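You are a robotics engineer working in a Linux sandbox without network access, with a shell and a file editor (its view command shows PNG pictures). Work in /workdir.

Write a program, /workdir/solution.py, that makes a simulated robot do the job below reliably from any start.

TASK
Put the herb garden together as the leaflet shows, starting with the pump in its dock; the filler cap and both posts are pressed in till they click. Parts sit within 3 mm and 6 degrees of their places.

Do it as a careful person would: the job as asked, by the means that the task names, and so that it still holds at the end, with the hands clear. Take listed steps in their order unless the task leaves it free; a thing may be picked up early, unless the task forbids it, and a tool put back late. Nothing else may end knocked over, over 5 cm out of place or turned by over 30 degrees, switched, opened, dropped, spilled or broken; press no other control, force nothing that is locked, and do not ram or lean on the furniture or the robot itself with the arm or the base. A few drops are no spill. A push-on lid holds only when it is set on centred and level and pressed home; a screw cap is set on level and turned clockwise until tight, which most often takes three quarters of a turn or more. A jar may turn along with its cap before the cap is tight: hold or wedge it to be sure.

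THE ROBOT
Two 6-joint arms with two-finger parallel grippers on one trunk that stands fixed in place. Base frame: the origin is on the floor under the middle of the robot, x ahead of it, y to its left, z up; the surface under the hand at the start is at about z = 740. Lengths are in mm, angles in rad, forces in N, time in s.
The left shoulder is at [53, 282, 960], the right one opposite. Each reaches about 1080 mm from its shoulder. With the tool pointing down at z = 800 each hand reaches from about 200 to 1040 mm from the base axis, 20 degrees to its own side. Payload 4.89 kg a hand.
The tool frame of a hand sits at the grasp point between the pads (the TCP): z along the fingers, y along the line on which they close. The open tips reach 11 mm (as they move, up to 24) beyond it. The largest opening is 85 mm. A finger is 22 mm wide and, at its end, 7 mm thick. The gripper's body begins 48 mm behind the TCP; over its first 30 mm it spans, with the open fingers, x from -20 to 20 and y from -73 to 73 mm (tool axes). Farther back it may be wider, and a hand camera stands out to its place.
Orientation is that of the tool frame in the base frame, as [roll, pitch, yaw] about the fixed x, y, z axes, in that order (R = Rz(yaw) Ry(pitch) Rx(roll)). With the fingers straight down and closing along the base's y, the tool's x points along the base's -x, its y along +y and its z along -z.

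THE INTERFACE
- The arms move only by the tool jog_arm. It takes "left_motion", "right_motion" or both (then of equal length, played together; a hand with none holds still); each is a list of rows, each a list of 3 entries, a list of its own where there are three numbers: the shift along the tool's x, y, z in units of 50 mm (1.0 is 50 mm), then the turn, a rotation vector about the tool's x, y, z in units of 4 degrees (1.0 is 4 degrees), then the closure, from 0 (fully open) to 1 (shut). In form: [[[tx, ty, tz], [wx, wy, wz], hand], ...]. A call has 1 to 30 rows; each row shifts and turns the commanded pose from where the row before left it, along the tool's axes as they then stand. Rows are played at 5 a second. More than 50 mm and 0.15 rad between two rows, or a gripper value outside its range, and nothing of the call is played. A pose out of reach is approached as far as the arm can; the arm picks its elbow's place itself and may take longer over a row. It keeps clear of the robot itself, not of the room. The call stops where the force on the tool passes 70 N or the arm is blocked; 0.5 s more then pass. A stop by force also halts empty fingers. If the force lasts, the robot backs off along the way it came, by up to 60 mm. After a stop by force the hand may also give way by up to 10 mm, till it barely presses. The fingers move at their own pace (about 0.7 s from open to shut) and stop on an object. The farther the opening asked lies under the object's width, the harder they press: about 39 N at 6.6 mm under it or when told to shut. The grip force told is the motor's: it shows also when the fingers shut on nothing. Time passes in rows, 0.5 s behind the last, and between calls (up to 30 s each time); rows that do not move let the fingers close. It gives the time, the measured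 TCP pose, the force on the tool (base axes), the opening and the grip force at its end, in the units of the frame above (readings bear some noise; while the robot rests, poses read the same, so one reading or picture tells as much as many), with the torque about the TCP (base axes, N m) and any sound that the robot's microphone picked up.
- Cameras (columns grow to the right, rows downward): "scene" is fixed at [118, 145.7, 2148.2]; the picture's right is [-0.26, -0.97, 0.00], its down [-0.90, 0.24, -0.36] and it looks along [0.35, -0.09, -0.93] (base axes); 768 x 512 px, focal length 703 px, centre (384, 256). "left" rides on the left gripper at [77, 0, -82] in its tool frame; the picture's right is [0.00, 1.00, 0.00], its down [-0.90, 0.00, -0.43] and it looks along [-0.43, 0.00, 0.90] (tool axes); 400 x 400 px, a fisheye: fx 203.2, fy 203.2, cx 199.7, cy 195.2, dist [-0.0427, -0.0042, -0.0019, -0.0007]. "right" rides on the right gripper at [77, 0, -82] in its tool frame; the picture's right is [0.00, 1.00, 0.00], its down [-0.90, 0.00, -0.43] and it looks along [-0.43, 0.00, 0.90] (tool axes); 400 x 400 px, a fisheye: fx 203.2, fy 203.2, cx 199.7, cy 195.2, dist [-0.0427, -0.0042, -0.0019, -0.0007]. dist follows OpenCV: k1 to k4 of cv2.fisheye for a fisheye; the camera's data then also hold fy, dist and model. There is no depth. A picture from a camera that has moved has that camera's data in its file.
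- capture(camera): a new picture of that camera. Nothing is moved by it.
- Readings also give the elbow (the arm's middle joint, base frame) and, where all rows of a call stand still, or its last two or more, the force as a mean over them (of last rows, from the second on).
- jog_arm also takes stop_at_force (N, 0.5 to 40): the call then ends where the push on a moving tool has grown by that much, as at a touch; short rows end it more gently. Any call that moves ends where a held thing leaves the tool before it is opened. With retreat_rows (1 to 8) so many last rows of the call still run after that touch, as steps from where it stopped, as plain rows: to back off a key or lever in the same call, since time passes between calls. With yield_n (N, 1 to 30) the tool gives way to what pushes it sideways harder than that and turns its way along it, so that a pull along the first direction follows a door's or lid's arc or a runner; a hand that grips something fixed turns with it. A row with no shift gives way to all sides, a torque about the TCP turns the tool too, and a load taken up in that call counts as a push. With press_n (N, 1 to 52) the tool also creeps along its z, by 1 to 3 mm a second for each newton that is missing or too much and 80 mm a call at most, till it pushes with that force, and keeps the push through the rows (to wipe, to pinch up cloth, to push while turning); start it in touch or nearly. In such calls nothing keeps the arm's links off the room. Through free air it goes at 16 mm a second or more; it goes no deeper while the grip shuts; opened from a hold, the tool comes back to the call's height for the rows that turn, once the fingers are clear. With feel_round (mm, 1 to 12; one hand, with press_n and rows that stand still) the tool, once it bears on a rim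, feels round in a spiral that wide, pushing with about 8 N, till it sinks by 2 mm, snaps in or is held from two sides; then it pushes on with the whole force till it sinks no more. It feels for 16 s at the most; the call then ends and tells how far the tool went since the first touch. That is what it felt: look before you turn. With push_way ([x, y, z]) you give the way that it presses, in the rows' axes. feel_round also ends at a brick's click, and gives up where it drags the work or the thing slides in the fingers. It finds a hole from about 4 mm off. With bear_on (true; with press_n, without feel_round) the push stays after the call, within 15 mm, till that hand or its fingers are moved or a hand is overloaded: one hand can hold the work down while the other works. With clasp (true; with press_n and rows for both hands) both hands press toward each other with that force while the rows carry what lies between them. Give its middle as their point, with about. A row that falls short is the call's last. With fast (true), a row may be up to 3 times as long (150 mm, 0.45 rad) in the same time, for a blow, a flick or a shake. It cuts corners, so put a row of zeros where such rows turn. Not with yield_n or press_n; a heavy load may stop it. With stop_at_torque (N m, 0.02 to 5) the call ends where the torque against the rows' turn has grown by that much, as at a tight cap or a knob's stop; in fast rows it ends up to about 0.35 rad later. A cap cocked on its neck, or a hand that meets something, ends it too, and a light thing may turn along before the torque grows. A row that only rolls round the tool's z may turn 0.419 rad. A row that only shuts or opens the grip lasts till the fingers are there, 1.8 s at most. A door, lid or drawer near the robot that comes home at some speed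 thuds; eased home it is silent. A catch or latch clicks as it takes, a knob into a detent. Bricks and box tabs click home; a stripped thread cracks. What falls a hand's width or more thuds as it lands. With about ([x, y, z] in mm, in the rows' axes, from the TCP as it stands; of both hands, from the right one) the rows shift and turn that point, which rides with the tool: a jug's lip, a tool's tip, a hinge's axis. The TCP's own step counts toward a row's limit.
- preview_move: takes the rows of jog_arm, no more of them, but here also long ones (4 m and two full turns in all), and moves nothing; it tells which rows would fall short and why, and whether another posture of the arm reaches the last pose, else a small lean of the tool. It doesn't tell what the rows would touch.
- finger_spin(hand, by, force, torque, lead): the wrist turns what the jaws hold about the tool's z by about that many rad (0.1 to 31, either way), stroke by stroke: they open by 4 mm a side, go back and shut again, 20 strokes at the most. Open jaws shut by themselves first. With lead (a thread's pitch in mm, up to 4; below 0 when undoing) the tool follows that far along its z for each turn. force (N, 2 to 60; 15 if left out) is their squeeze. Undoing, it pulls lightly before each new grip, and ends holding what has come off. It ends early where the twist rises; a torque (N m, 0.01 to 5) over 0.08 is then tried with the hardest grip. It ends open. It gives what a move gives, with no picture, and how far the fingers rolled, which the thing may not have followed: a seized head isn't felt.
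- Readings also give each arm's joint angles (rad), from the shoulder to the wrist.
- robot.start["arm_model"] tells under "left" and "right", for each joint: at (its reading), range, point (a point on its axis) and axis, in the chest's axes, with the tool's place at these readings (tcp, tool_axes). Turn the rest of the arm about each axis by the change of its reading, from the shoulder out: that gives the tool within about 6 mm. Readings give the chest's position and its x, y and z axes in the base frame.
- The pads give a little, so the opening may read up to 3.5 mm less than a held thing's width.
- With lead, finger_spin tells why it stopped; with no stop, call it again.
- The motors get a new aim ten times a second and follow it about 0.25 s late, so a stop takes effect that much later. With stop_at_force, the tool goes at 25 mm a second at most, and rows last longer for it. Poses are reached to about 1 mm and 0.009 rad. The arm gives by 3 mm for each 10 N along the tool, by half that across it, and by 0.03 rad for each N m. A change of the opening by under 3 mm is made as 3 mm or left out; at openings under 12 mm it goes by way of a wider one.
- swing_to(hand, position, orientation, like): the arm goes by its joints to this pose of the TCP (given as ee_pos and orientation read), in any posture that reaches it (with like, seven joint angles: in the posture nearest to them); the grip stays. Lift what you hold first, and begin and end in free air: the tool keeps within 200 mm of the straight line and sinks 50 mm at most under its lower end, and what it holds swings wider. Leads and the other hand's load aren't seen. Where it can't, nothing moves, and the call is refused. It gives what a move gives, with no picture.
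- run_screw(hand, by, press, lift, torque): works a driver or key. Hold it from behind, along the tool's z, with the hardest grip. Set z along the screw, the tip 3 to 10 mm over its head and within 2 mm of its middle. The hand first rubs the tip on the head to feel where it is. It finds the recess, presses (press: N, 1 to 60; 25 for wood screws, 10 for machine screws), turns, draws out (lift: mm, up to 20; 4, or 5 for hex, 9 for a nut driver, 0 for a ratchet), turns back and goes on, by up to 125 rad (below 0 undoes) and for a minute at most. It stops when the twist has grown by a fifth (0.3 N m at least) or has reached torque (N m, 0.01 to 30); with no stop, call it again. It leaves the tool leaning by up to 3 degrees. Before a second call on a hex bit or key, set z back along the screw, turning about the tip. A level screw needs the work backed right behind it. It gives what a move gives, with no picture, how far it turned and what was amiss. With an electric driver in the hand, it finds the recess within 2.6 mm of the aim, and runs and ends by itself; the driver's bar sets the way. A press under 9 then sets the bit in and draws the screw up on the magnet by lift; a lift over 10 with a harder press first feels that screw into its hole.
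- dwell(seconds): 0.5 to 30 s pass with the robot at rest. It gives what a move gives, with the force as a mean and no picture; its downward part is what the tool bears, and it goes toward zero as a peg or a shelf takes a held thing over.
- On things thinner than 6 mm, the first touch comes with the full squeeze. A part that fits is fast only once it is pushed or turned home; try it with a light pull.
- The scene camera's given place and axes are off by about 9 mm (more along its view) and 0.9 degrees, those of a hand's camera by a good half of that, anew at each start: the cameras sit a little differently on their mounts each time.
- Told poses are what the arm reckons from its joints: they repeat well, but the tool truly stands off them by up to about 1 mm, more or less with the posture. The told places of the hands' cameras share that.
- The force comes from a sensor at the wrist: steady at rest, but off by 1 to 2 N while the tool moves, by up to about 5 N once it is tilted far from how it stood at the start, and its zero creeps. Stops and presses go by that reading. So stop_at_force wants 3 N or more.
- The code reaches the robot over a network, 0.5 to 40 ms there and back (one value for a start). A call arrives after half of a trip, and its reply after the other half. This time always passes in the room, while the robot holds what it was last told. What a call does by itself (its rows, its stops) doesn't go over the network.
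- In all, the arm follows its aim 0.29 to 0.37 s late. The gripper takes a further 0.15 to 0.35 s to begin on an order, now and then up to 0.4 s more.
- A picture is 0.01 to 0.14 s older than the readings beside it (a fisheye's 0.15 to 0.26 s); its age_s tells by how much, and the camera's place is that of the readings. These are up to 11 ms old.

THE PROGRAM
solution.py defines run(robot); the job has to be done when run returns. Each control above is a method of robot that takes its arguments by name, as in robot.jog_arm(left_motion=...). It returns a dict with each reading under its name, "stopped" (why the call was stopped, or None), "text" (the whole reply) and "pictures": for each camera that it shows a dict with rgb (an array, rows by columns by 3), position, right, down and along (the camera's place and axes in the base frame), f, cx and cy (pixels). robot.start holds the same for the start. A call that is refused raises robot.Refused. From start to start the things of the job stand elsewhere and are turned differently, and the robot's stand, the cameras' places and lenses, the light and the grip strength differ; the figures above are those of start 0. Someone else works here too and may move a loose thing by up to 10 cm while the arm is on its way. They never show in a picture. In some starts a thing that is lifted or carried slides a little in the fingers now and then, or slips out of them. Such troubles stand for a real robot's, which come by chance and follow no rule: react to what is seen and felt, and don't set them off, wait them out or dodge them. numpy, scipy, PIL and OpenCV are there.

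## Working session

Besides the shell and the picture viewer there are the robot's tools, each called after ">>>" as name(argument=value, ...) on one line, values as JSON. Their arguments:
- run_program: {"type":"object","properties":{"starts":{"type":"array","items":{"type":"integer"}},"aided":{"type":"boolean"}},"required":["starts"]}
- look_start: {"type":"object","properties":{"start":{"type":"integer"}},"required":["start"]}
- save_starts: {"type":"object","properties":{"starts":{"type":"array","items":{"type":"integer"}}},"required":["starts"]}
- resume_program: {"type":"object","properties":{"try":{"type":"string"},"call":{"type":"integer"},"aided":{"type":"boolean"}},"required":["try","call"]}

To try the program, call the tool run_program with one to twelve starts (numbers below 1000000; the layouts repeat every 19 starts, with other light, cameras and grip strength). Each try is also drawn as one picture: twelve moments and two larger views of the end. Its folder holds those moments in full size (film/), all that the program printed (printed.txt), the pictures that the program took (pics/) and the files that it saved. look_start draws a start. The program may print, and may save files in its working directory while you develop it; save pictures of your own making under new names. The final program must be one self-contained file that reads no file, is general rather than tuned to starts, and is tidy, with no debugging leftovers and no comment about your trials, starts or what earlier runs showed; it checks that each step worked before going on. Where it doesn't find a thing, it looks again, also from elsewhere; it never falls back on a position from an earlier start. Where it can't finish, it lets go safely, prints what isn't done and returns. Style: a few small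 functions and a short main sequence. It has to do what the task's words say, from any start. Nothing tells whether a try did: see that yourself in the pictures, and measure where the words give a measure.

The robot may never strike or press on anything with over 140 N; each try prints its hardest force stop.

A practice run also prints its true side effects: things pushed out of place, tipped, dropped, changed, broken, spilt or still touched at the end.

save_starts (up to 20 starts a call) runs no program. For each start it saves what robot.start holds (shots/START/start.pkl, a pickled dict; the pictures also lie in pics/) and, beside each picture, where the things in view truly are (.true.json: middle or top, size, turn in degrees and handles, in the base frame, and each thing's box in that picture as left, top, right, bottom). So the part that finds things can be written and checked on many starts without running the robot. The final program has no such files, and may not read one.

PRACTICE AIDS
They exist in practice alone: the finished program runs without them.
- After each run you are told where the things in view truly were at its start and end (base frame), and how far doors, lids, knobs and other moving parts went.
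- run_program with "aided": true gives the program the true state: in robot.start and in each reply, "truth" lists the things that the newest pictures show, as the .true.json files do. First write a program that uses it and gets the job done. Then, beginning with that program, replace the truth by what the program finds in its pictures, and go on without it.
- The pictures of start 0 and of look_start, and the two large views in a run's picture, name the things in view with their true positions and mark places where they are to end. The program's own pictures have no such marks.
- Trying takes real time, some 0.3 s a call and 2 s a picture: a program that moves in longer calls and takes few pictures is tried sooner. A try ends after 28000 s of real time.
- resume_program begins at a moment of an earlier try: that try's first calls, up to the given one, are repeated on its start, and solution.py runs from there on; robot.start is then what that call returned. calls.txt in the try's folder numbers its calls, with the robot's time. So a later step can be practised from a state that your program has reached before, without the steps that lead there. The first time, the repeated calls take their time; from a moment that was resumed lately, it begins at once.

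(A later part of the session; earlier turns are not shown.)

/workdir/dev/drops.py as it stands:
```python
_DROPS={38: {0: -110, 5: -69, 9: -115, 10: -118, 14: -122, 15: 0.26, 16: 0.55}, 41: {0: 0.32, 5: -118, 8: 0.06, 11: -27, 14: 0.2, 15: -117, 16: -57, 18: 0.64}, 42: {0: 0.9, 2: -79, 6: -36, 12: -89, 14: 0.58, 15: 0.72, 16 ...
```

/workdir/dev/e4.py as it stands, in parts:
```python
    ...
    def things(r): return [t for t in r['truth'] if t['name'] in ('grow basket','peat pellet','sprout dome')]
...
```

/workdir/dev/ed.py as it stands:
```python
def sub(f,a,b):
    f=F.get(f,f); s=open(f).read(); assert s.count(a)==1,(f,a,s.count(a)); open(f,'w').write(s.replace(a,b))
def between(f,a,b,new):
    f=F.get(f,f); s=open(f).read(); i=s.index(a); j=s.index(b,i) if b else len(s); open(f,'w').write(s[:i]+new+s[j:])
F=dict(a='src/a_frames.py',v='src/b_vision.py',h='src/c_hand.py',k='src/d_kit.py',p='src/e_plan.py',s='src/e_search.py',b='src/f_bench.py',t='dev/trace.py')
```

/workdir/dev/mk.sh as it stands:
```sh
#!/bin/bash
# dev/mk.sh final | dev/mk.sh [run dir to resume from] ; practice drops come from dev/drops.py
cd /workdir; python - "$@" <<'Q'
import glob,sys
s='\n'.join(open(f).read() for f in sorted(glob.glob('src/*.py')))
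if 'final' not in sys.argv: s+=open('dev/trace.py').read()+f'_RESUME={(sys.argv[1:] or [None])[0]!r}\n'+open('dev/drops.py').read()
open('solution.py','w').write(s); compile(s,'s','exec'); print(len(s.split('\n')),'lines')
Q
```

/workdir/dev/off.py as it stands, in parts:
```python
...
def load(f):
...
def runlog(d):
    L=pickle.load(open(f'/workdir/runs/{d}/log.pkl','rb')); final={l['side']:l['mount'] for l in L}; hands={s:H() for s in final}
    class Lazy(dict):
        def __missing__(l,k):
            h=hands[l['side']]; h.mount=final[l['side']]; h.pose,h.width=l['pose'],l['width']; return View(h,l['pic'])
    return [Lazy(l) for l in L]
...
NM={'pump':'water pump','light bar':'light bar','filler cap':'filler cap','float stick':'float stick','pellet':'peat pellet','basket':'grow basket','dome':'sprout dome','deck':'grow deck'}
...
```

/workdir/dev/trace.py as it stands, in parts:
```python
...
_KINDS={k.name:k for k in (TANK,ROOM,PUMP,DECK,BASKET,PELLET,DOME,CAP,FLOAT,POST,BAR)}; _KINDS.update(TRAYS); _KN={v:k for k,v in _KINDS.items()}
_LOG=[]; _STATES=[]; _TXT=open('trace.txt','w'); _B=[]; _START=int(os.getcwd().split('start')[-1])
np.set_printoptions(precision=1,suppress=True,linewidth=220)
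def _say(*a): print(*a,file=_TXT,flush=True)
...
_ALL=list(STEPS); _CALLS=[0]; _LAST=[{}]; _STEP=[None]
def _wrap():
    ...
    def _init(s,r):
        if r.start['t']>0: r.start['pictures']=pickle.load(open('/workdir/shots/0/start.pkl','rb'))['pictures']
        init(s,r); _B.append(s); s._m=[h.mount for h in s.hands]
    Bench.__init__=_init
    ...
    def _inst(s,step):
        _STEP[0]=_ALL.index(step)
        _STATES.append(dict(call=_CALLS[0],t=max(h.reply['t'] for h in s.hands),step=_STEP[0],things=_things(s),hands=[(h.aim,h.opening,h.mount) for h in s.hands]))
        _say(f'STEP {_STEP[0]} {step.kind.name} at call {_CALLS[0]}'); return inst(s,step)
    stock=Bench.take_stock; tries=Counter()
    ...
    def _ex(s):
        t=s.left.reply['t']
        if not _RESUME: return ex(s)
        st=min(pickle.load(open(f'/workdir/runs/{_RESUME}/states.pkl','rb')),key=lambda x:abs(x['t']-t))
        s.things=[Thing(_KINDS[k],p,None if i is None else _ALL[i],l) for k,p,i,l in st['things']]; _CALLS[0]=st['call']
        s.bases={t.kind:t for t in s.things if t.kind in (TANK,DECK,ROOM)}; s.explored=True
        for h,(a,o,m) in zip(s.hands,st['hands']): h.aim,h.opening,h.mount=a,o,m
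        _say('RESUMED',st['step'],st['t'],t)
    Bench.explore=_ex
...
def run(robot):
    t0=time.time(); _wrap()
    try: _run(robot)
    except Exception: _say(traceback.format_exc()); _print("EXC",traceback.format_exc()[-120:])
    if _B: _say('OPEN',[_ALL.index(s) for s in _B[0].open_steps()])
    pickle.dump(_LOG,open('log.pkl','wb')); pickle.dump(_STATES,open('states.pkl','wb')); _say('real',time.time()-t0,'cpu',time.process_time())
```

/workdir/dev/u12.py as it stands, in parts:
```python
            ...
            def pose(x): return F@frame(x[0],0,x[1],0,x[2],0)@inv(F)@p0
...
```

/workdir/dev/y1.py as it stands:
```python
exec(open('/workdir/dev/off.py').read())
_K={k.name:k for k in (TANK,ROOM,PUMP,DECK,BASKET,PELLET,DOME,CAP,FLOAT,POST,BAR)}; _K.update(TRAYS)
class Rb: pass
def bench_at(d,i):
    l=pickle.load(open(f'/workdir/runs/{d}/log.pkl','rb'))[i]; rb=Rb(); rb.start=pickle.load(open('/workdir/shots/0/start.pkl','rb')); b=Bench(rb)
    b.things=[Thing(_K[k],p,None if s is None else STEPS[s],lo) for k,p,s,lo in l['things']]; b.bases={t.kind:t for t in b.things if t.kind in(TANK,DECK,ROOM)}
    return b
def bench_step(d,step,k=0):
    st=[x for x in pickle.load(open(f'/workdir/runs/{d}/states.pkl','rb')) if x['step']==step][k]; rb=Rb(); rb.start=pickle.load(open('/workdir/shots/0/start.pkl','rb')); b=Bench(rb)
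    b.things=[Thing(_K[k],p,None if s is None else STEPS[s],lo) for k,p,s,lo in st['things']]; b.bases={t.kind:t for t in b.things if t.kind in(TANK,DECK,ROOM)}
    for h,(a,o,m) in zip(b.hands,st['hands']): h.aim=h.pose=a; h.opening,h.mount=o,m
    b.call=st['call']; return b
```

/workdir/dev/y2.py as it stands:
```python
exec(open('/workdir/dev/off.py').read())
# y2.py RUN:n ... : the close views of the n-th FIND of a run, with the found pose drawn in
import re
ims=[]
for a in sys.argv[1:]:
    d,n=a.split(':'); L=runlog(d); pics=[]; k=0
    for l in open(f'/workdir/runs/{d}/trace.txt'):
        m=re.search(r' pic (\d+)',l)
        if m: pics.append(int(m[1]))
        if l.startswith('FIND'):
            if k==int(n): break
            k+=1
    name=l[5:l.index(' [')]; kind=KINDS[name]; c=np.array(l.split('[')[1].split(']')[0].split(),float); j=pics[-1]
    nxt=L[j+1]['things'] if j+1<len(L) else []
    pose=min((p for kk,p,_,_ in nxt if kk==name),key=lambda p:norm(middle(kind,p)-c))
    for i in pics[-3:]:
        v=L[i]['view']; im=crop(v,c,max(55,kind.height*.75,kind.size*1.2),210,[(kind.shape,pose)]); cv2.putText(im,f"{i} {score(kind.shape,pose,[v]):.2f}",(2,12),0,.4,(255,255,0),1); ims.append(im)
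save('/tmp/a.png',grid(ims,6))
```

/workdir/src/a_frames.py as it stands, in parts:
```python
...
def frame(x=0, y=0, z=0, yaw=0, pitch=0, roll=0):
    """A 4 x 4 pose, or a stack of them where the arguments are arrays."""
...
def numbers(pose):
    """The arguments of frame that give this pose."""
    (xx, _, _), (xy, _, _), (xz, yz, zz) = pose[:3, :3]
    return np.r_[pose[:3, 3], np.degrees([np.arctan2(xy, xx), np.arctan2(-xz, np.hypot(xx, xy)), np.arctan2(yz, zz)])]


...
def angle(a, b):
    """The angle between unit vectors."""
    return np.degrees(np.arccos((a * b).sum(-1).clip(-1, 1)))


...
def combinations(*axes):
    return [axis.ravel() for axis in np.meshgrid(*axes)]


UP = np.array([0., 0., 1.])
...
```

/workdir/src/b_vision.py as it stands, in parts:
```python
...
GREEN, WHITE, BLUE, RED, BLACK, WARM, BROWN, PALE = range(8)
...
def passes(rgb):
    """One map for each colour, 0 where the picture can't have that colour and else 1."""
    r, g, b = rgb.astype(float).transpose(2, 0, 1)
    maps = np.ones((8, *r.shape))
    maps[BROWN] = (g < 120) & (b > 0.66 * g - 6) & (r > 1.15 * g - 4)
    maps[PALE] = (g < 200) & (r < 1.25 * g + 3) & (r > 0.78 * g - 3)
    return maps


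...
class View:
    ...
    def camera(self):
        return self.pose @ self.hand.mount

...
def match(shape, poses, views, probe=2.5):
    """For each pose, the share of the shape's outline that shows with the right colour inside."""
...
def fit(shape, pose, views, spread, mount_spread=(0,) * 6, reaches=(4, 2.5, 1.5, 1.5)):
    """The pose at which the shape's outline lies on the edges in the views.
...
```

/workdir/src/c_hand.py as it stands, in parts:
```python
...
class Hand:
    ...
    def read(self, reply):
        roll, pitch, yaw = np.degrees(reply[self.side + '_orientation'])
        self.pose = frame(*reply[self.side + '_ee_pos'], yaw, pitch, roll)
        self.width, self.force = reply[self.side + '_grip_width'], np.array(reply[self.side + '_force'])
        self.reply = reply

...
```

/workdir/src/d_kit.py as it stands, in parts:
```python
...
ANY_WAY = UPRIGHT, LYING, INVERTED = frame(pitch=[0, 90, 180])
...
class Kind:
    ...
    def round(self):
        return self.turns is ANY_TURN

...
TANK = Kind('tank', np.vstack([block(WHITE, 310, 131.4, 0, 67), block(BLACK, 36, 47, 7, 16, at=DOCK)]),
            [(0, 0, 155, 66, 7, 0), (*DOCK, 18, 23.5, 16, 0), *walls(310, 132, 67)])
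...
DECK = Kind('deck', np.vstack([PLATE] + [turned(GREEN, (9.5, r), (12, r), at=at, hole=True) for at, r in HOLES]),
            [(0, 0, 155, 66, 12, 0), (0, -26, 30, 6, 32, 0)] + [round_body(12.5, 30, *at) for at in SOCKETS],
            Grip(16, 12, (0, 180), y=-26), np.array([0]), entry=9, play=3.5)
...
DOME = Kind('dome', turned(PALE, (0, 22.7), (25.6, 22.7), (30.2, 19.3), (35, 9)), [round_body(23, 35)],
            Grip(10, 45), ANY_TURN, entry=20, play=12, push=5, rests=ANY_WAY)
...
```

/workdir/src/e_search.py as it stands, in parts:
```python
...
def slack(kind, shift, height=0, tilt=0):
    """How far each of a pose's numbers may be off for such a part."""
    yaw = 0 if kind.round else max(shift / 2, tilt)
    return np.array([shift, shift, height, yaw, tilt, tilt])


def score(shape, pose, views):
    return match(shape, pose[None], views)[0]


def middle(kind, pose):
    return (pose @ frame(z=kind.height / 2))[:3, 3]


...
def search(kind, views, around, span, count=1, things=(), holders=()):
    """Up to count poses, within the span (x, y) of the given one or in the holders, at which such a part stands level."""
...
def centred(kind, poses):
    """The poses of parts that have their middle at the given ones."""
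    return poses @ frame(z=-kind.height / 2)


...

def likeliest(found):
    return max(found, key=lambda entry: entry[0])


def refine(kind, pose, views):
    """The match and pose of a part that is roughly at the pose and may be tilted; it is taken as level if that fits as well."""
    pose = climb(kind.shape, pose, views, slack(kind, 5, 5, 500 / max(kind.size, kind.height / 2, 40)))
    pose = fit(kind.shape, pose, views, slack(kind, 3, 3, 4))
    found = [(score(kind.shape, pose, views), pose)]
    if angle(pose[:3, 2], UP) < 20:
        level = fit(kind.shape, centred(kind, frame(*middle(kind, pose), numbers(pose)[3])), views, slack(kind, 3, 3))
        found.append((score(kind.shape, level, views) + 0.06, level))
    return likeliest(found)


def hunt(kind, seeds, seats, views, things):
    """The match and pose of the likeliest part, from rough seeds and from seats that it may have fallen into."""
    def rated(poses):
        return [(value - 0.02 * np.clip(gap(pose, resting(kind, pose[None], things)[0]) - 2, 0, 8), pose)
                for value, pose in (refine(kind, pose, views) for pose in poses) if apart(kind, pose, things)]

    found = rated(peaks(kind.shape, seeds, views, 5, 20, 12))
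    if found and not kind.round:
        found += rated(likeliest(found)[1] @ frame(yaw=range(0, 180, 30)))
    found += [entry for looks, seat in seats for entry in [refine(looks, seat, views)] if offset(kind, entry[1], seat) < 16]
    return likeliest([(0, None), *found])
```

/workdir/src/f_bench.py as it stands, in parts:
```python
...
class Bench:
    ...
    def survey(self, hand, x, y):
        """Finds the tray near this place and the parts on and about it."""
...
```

View /tmp/a.png

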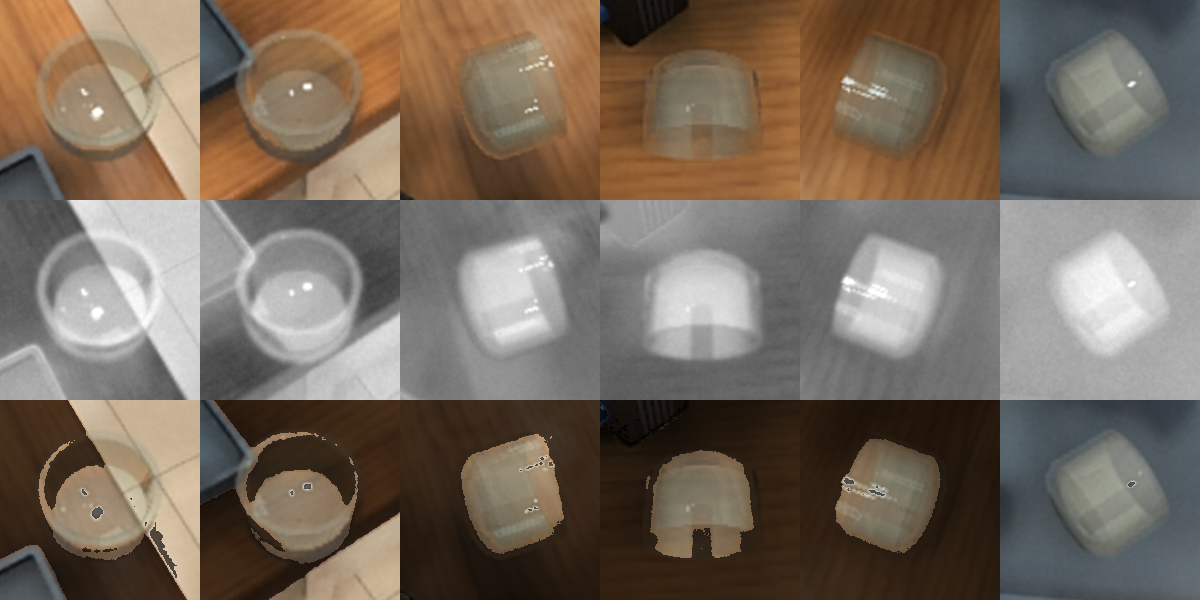

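```bash
cd /workdir && cat > /tmp/q.py <<'Q'
exec(open('/workdir/dev/off.py').read())
L=runlog('016_start46'); p0=passes
for lim in (1.25,1.45,9):
  def passes(rgb):
    m=p0(rgb); r,g,b=rgb.astype(float).transpose(2,0,1); m[PALE]=(g<200)&(r<lim*g+3)&(r>.78*g-3); return m
  for probe in (2.5,1.5):
    print('lim',lim,'probe',probe)
    for i,c in ((254,(695,58,762.5)),(279,(694,-81,762.5)),(296,(706,-82,762.5)),(272,(758,-243,766.5))):
        vs=[L[j]['view'] for j in range(i,i+3)]; az=np.arange(0,360,30); sc=[]
        for a in az:
            x,y=combinations(np.arange(-5,5.1,1),np.arange(-5,5.1,1)); P=np.concatenate([centred(DOME,frame(c[0]+x,c[1]+y,c[2],a+da,90)) for da in(-10,0,10)]); s=match(DOME.shape,P,vs,probe); sc.append(s.max())
        print('  ',i,np.round(np.array(sc)*100).astype(int))
for i in (255,280,297): print(i,L[i]['view'].camera()[:3,3],[t for t in L[i]['truth'] if 'dome' in t['name'] and t['tilt']>50])
Q
OMP_NUM_THREADS=1 python /tmp/q.py
```

```text
lim 1.25 probe 2.5
   254 [63 59 58 62 56 58 57 53 55 64 55 60]
   279 [55 53 48 58 50 56 61 55 54 59 52 56]
   296 [52 52 48 56 53 56 60 57 51 56 53 51]
   272 [66 88 80 67 76 77 67 82 81 68 74 71]
lim 1.25 probe 1.5
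   254 [54 50 48 52 39 44 48 43 40 52 46 46]
   279 [41 40 38 44 41 47 48 43 45 51 41 39]
   296 [39 38 38 44 43 46 48 50 44 47 41 39]
   272 [56 74 64 52 65 63 56 65 64 53 62 59]
lim 1.45 probe 2.5
   254 [98 75 78 82 82 78 81 73 83 84 78 78]
   279 [84 71 74 80 77 79 96 78 72 75 72 75]
   296 [81 74 70 76 75 70 94 78 67 73 73 69]
   272 [66 88 80 67 76 77 67 82 81 68 74 71]
lim 1.45 probe 1.5
   254 [89 65 65 71 66 67 72 62 70 77 66 65]
   279 [61 55 59 67 65 65 84 66 63 61 60 61]
   296 [63 58 57 64 63 61 80 65 59 62 62 56]
   272 [56 74 64 52 65 63 56 65 64 53 62 59]
lim 9 probe 2.5
   254 [98 78 79 83 82 79 82 75 84 85 79 80]
   279 [90 78 83 85 81 82 96 82 78 82 81 85]
   296 [84 79 77 81 78 74 94 80 71 79 80 77]
   272 [66 88 80 67 76 77 67 82 81 68 74 71]
lim 9 probe 1.5
   254 [89 67 66 73 69 68 72 64 73 78 67 68]
   279 [70 65 68 73 69 70 85 72 68 70 69 72]
   296 [69 64 65 70 67 64 81 68 61 68 68 63]
   272 [56 74 64 52 65 63 56 65 64 53 62 59]
255 [632.81  59.06 902.32] [{'name': 'sprout dome', 'centre': [695.0, 58.0, 762.0], 'size': [46.0, 46.0, 35.0], 'yaw': 90.0, 'tilt': 90, 'foot_top_z': [730.0, 795.0]}]
280 [647.68 -53.61 922.55] [{'name': 'sprout dome', 'centre': [695.0, 58.0, 762.0], 'size': [46.0, 46.0, 35.0], 'yaw': 91.0, 'tilt': 90, 'foot_top_z': [730.0, 794.0]}, {'name': 'sprout dome', 'centre': [694.0, -81.0, 762.0], 'size': [46.0, 46.0, 35.0], 'yaw': 90.0, 'tilt': 90, 'foot_top_z': [730.0, 795.0]}]
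297 [650.92 -51.01 922.65] [{'name': 'sprout dome', 'centre': [695.0, 58.0, 762.0], 'size': [46.0, 46.0, 35.0], 'yaw': 91.0, 'tilt': 90, 'foot_top_z': [730.0, 794.0]}, {'name': 'sprout dome', 'centre': [706.0, -82.0, 762.0], 'size': [46.0, 46.0, 35.0], 'yaw': 94.0, 'tilt': 90, 'foot_top_z': [730.0, 795.0]}]
```

```bash
cd /workdir && python - <<'Q'
exec(open('dev/ed.py').read())
sub('v','r < 1.25 * g + 3','r < 1.45 * g + 3')
sub('s','''    if found and not kind.round:
        found += rated(likeliest(found)[1] @ frame(yaw=range(0, 180, 30)))
''','''    if found:
        found += rated(turned_over(kind, likeliest(found)[1]))
''')
sub('s','def likeliest(','''def turned_over(kind, pose):
    """Other poses about the same middle, in which the part may look much the same."""
    if not kind.round:
        return pose @ frame(yaw=range(0, 180, 30))
    swung = frame(yaw=range(45, 360, 45)) @ frame(0, 0, 0, *numbers(pose)[3:])
    return centred(kind, frame(*middle(kind, pose)) @ np.vstack([swung, ANY_WAY]))


def likeliest(''')
Q
cat > dev/z3.py <<'Q'
# z3.py RUN... : repeats the logged surveys offline and compares with the truth
exec(open('/workdir/dev/y1.py').read())
for d in sys.argv[1:]:
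    L=runlog(d); out=''
    for side in ('left','right'):
        ids=[i for i,l in enumerate(L) if 'survey' in l['name'] and l['side']==side]; b=bench_at(d,ids[0]); h=getattr(b,side); vs=iter([L[i]['view'] for i in ids+ids]); used=[]
        def look(*a): used.append(next(vs)); return used[-1]
        b.look_from=look; n=len(b.things); base=b.bases[DECK if side=='left' else TANK].pose[:2,3]+((0,140) if side=='left' else (-20,-330)); b.survey(h,*base)
        T=[t for i in ids for t in L[i]['truth'] or []]; out+=f' | {side[0]} {len(ids)}/{len(used)}:'
        for t in b.things[n:]:
            if t.kind.name=='tray': continue
            c=[norm(np.array(x['centre'])-middle(t.kind,t.pose)) for x in T if x['name']==NM.get(t.kind.name)]
            s=score(t.kind.shape,t.pose,used)
            if t.lost is not None: out+=f' {t.kind.name[:2]}LOST'
            elif s<.66 or c and min(c)>3: out+=f' {t.kind.name[:2]}{s:.2f}'+(f'e{min(c):.0f}' if c else '')
    print(d,out,flush=True)
Q
export OMP_NUM_THREADS=1; (python dev/z2.py dome 016_start46 > tmp/a.txt) & timeout 570 python dev/z3.py $(cd runs; ls -d 015_* 016_*); wait; cat tmp/a.txt
```

```text
015_start1  | l 3/3: | r 6/6:
015_start12  | l 6/3: po0.65 | r 6/6:
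015_start2  | l 3/3: | r 6/6: do0.60e1
015_start5  | l 3/3: | r 6/6: do0.54e1
015_start6  | l 3/3: | r 6/6: do0.65e1
015_start7  | l 6/3: | r 3/6: do0.65e1 do0.56e1
016_start38  | l 3/3: | r 3/3: do0.64e1
016_start41  | l 3/3: | r 3/3:
016_start42  | l 3/3: | r 6/6: do0.59e1
start46 201 dome wide55 off114 [ 610. -484.  757.] 180 -> 0.72 err 7 tilt 103 az -43 11
start46 207 dome wide140 off114 [ 610. -484.  757.] 180 -> 0.65 err 9 tilt 102 az -48 12
start46 210 dome close [ 610. -484.  757.] 180 -> 0.85 err 3 tilt 164 az -27 7
start46 217 dome wide55 off4 [ 610. -484.  757.] 180 -> 0.73 err 8 tilt 103 az 48 12
start46 223 dome wide140 off4 [ 610. -484.  757.] 180 -> 0.67 err 6 tilt 169 az -9 12
start46 226 dome wide140 off4 [ 610. -484.  757.] 180 -> 0.61 err 8 tilt 169 az -17 11
start46 232 dome wide55 off4 [ 610. -484.  757.] 180 -> 0.79 err 8 tilt 103 az 39 12
start46 235 dome close [ 610. -484.  757.] 180 -> 0.77 err 12 tilt 39 az 163 8
start46 238 dome wide140 off4 [ 610. -484.  757.] 180 -> 0.65 err 6 tilt 170 az -5 11
start46 244 dome wide140 off4 [ 610. -484.  757.] 180 -> 0.68 err 6 tilt 170 az -26 12
start46 247 dome close [ 610. -484.  757.] 180 -> 0.85 err 3 tilt 163 az -29 7
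start46 251 dome wide55 off1 [695.  58. 762.] 90 -> 0.91 err 3 tilt 93 az 0 11
start46 254 dome close [695.  58. 762.] 90 -> 0.95 err 2 tilt 92 az 1 7
start46 269 dome wide55 off131 [ 758. -243.  766.] 90 -> 0.68 err 8 tilt 88 az 129 12
start46 272 dome close [ 758. -243.  766.] 90 -> 0.86 err 2 tilt 92 az 38 8
start46 276 dome wide55 off2 [694. -81. 762.] 90 -> 0.97 err 1 tilt 89 az -179 12
start46 279 dome close [694. -81. 762.] 90 -> 0.93 err 0 tilt 90 az -179 8
start46 282 dome wide140 off2 [694. -81. 762.] 90 -> 0.97 err 1 tilt 87 az 176 12
start46 285 dome close [694. -81. 762.] 90 -> 0.92 err 1 tilt 91 az -179 8
start46 293 dome wide55 off7 [706. -82. 762.] 90 -> 0.96 err 2 tilt 88 az -176 12
start46 296 dome close [706. -82. 762.] 90 -> 0.94 err 0 tilt 90 az -175 9
```

```bash
cd /workdir && python - <<'Q'
exec(open('dev/ed.py').read())
sub('s','''    if angle(pose[:3, 2], UP) < 20:
        level = fit(kind.shape, centred(kind, frame(*middle(kind, pose), numbers(pose)[3])), views, slack(kind, 3, 3))
''','''    if abs(pose[2, 2]) > 0.94:
        level = frame(*middle(kind, pose), numbers(pose)[3], roll=180 * (pose[2, 2] < 0))
        level = fit(kind.shape, centred(kind, level), views, slack(kind, 3, 3))
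''')
sub('t',"if not _RESUME: return ex(s)","if not s._t0: return ex(s)")
sub('t',"init(s,r); _B.append(s);","init(s,r); _B.append(s); s._t0=r.start['t'];")
sub('t',"st=min(pickle.load(open(f'/workdir/runs/{_RESUME}/states.pkl','rb')),key=lambda x:abs(x['t']-t))","st=min((x for f in glob.glob(f'/workdir/runs/*_start{_START}/states.pkl') for x in pickle.load(open(f,'rb'))),key=lambda x:abs(x['t']-s._t0))")
sub('t',"        _say('RESUMED'","        for x in s.things:\n            if x.fallen and x.lost is None: x.lost=x.pose\n        s._until=st['step']+_MORE\n        _say('RESUMED'")
sub('t',"        _STEP[0]=_ALL.index(step)\n","        _STEP[0]=_ALL.index(step)\n        if _STEP[0]>getattr(s,'_until',99): raise KeyboardInterrupt\n")
sub('t',"    except Exception: _say","    except KeyboardInterrupt: pass\n    except Exception: _say")
sub('t',"_START=int(os.getcwd().split('start')[-1])","_START=int(__import__('re').search(r'start(\\d+)',os.getcwd())[1])")
s=open('dev/mk.sh').read().replace("f'_RESUME={(sys.argv[1:] or [None])[0]!r}\\n'","f'_MORE={(sys.argv[1:] or [0])[0]}\\n'").replace('[run dir to resume from]','[steps to go on after a resumed one]'); open('dev/mk.sh','w').write(s)
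Q
echo '_DROPS={}' > dev/drops.py; dev/mk.sh; grep -h "^STEP 0" runs/015_start1/trace.txt | sed -n 2p; grep -h "^STEP 0" runs/016_start46/trace.txt | sed -n 2p;  grep -h "^STEP 18" runs/016_start41/trace.txt; grep -h "^STEP 16" runs/016_start48/trace.txt; sed -n 82,84p runs/015_start1/calls.txt | cut -c1-150
```

```text
1314 lines
STEP 0 pump at call 83
STEP 0 pump at call 67
STEP 18 light bar at call 734
STEP 18 light bar at call 760
STEP 18 light bar at call 845
STEP 18 light bar at call 867
STEP 16 post at call 670
STEP 16 post at call 769
STEP 16 post at call 817
STEP 16 post at call 865
82 269.3 s jog_arm
83 269.3 s capture
84 278.5 s jog_arm
```

>>> resume_program(try="015_start1", call=83, aided=true)

```text
start 1: the program ran to its end; ended at 1936 s after 355 calls; force stops 0; side effects: none; picture: runs/017_start1/film.png
truly, at the start (base frame, mm): water pump middle [684.0, 447.0, 769.0], turned -2.0 degrees; grow deck middle [809.0, 271.0, 760.0], turned -2.0 degrees; grow basket middle [707.0, -240.0, 768.0], turned -44.0 degrees; peat pellet middle [661.0, -361.0, 771.0], turned 46.0 degrees; sprout dome middle [663.0, -427.0, 761.0], turned -18.0 degrees; grow basket middle [777.0, -254.0, 768.0], turned -93.0 degrees; peat pellet middle [807.0, -327.0, 771.0], turned 50.0 degrees; sprout dome middle [767.0, -429.0, 761.0], turned -93.0 degrees; grow basket middle [857.0, -258.0, 768.0], turned -93.0 degrees; peat pellet middle [852.0, -346.0, 771.0], turned -93.0 degrees; sprout dome middle [834.0, -432.0, 761.0], turned -171.0 degrees; grow basket middle [927.0, -244.0, 768.0], turned 73.0 degrees; peat pellet middle [902.0, -353.0, 771.0], turned -95.0 degrees; sprout dome middle [927.0, -438.0, 761.0], turned -93.0 degrees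; float stick middle [856.0, 443.0, 784.0], turned -6.0 degrees; light bar middle [812.0, 390.0, 752.0], turned -2.0 degrees
truly, at the end (base frame, mm): water pump middle [863.0, -139.0, 771.0], turned -90.0 degrees; grow deck middle [809.0, 271.0, 760.0], turned -2.0 degrees; grow basket middle [707.0, -240.0, 768.0], turned -44.0 degrees; peat pellet middle [661.0, -361.0, 771.0], turned 46.0 degrees; sprout dome middle [663.0, -427.0, 761.0], turned -18.0 degrees; grow basket middle [777.0, -254.0, 768.0], turned -93.0 degrees; peat pellet middle [807.0, -327.0, 771.0], turned 50.0 degrees; sprout dome middle [767.0, -429.0, 761.0], turned -93.0 degrees; grow basket middle [857.0, -258.0, 768.0], turned -93.0 degrees; peat pellet middle [852.0, -346.0, 771.0], turned -93.0 degrees; sprout dome middle [834.0, -432.0, 761.0], turned -171.0 degrees; grow basket middle [927.0, -244.0, 768.0], turned 73.0 degrees; peat pellet middle [902.0, -353.0, 771.0], turned -95.0 degrees; sprout dome middle [927.0, -438.0, 761.0], turned -93.0 degrees; float stick middle [856.0, 443.0, 784.0], turned -6.0 degrees; light bar middle [812.0, 390.0, 752.0], turned -2.0 degrees
```

```bash
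cd /workdir; python dev/dr.py 017; grep -v "look_at\| pic \|HUNT\|let_go" runs/017_start1/trace.txt | cut -c1-200 | head -24; OMP_NUM_THREADS=1 python dev/y2.py 017_start1:0 017_start1:1 017_start1:2 017_start1:5
```

```text
== 017_start1
0 pump: !no hand could bring the pump to its seat; F1(pump 867,-139,774 76° m0.67 e1/70°) !no hand could bring the pump to its seat; F2(pump 881,-140,784 180° m0.57 e26/90°) !no hand could bring the pump to its seat; F3(pump 881,-140,783 180° m0.55 e25/90°) !no hand could bring the pump to its seat; F4(pump 882,-140,784 180° m0.56 e27/90°) !no hand could bring the pump to its seat; F5(pump 880,-139,784 180° m0.49 e26/90°) !no hand could bring the pump to its seat; F6(pump 861,-138,766 90° m0.55 e3/90°) !no hand could bring the pump to its seat; F7(pump 864,-137,770 85° m0.54 e3/90°) !no hand could bring the pump to its seat; !OPEN [0, 1, 2, 3, 4, 5, 6, 7, 8, 9, 10,  !real 1399.578073978424 cpu 978.151892003
RESUMED 0 269.3 269.3
FIND pump [ 870.  -142.2  774.5] tilt 68 m0.66 true-est [-0.   1.2 -0.5] tilt 68 yaw 35.1
STEP 0 pump at call 97
  #98 t359 r free/travel/move n12 [ 872.9 -138.9  846.2   45.2  -15.1   -0.1] lag[-0.2  0.2 -0.2] w0.0 F[-0.4 -0.3  0.7]   
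  #99 t364 r bring/free/creep n29 [ 872.8 -138.8  822.5   45.2  -15.1   -0.1] lag[-0.3  0.3 16.1] w0.0 F[-0.6  0.1  1.5]  STOP touch 
  #100 t367 r install/bring/free n15 [ 826.  -101.2  804.9   45.2  -15.1   -0.2] lag[  0.4   0.5 -17.6] w0.0 F[-0.4  0.3  0.8]   
  #101 t369 r bring/free/move n4 [ 826.3 -101.3  854.6   45.2  -15.1   -0.2] lag[ 0.3 -0.1 -0.3] w0.0 F[0.  0.  0.6]   
FREE True
TROUBLE install no hand could bring the pump to its seat
Looking again, as no hand could bring the pump to its seat.
INSPECT [845.6 -13.  740.  -90. ] lost ['pump']
FIND pump [ 867.  -139.4  774. ] tilt 76 m0.67 true-est [-0.  -0.6  0. ] tilt 70 yaw -12.4
STEP 0 pump at call 124
  #125 t486 r free/travel/move n23 [ 867.2 -139.4  841.1   -0.1   -0.     0.1] lag[ 0.2 -0.  -0.5] w0.0 F[-0.4 -0.1  0.1]   
  #126 t490 r bring/free/creep n29 [ 867.2 -139.5  820.2   -0.1   -0.     0.1] lag[ 0.2 -0.1 18.6] w0.0 F[-0.4  0.   0.5]  STOP touch 
  #127 t494 r install/bring/free n15 [826.7 -94.6 800.9  -0.1  -0.1   0.1] lag[ -0.6   0.1 -19.3] w0.0 F[-0.1 -0.3  0.1]   
  #128 t495 r bring/free/move n4 [826.4 -94.7 850.6  -0.1  -0.    0.1] lag[-0.3 -0.1 -0.3] w0.0 F[ 0.  -0.2  0.4]   
FREE True
TROUBLE install no hand could bring the pump to its seat
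Looking again, as no hand could bring the pump to its seat.
INSPECT [845.8 -13.3 740.  -89.9] lost ['pump']
FIND pump [ 880.8 -139.8  784.3] tilt 180 m0.57 true-est [-19.8  -1.2 -17.3] tilt 90 yaw 27.6
STEP 0 pump at call 178
FREE False
```

View /tmp/a.png

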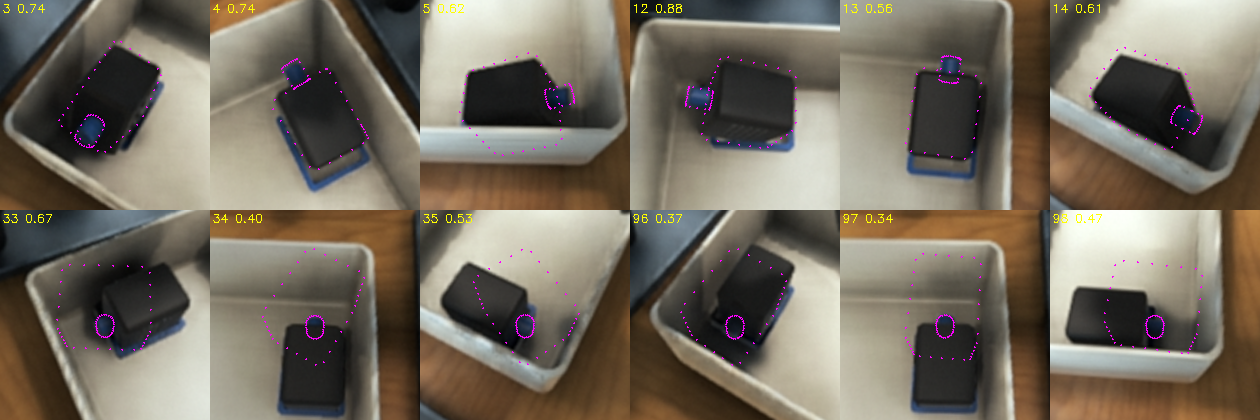

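```bash
cd /workdir && wc -l src/* && cat dev/mk.sh
```

```text
   65 src/a_frames.py
  172 src/b_vision.py
  114 src/c_hand.py
  150 src/d_kit.py
  171 src/e_plan.py
  112 src/e_search.py
  390 src/f_bench.py
 1174 total
#!/bin/bash
# dev/mk.sh final | dev/mk.sh [steps to go on after a resumed one] ; practice drops come from dev/drops.py
cd /workdir; python - "$@" <<'Q'
import glob,sys
s='\n'.join(open(f).read() for f in sorted(glob.glob('src/*.py')))
if 'final' not in sys.argv: s+=open('dev/trace.py').read()+f'_MORE={(sys.argv[1:] or [0])[0]}\n'+open('dev/drops.py').read()
open('solution.py','w').write(s); compile(s,'s','exec'); print(len(s.split('\n')),'lines')
Q
```

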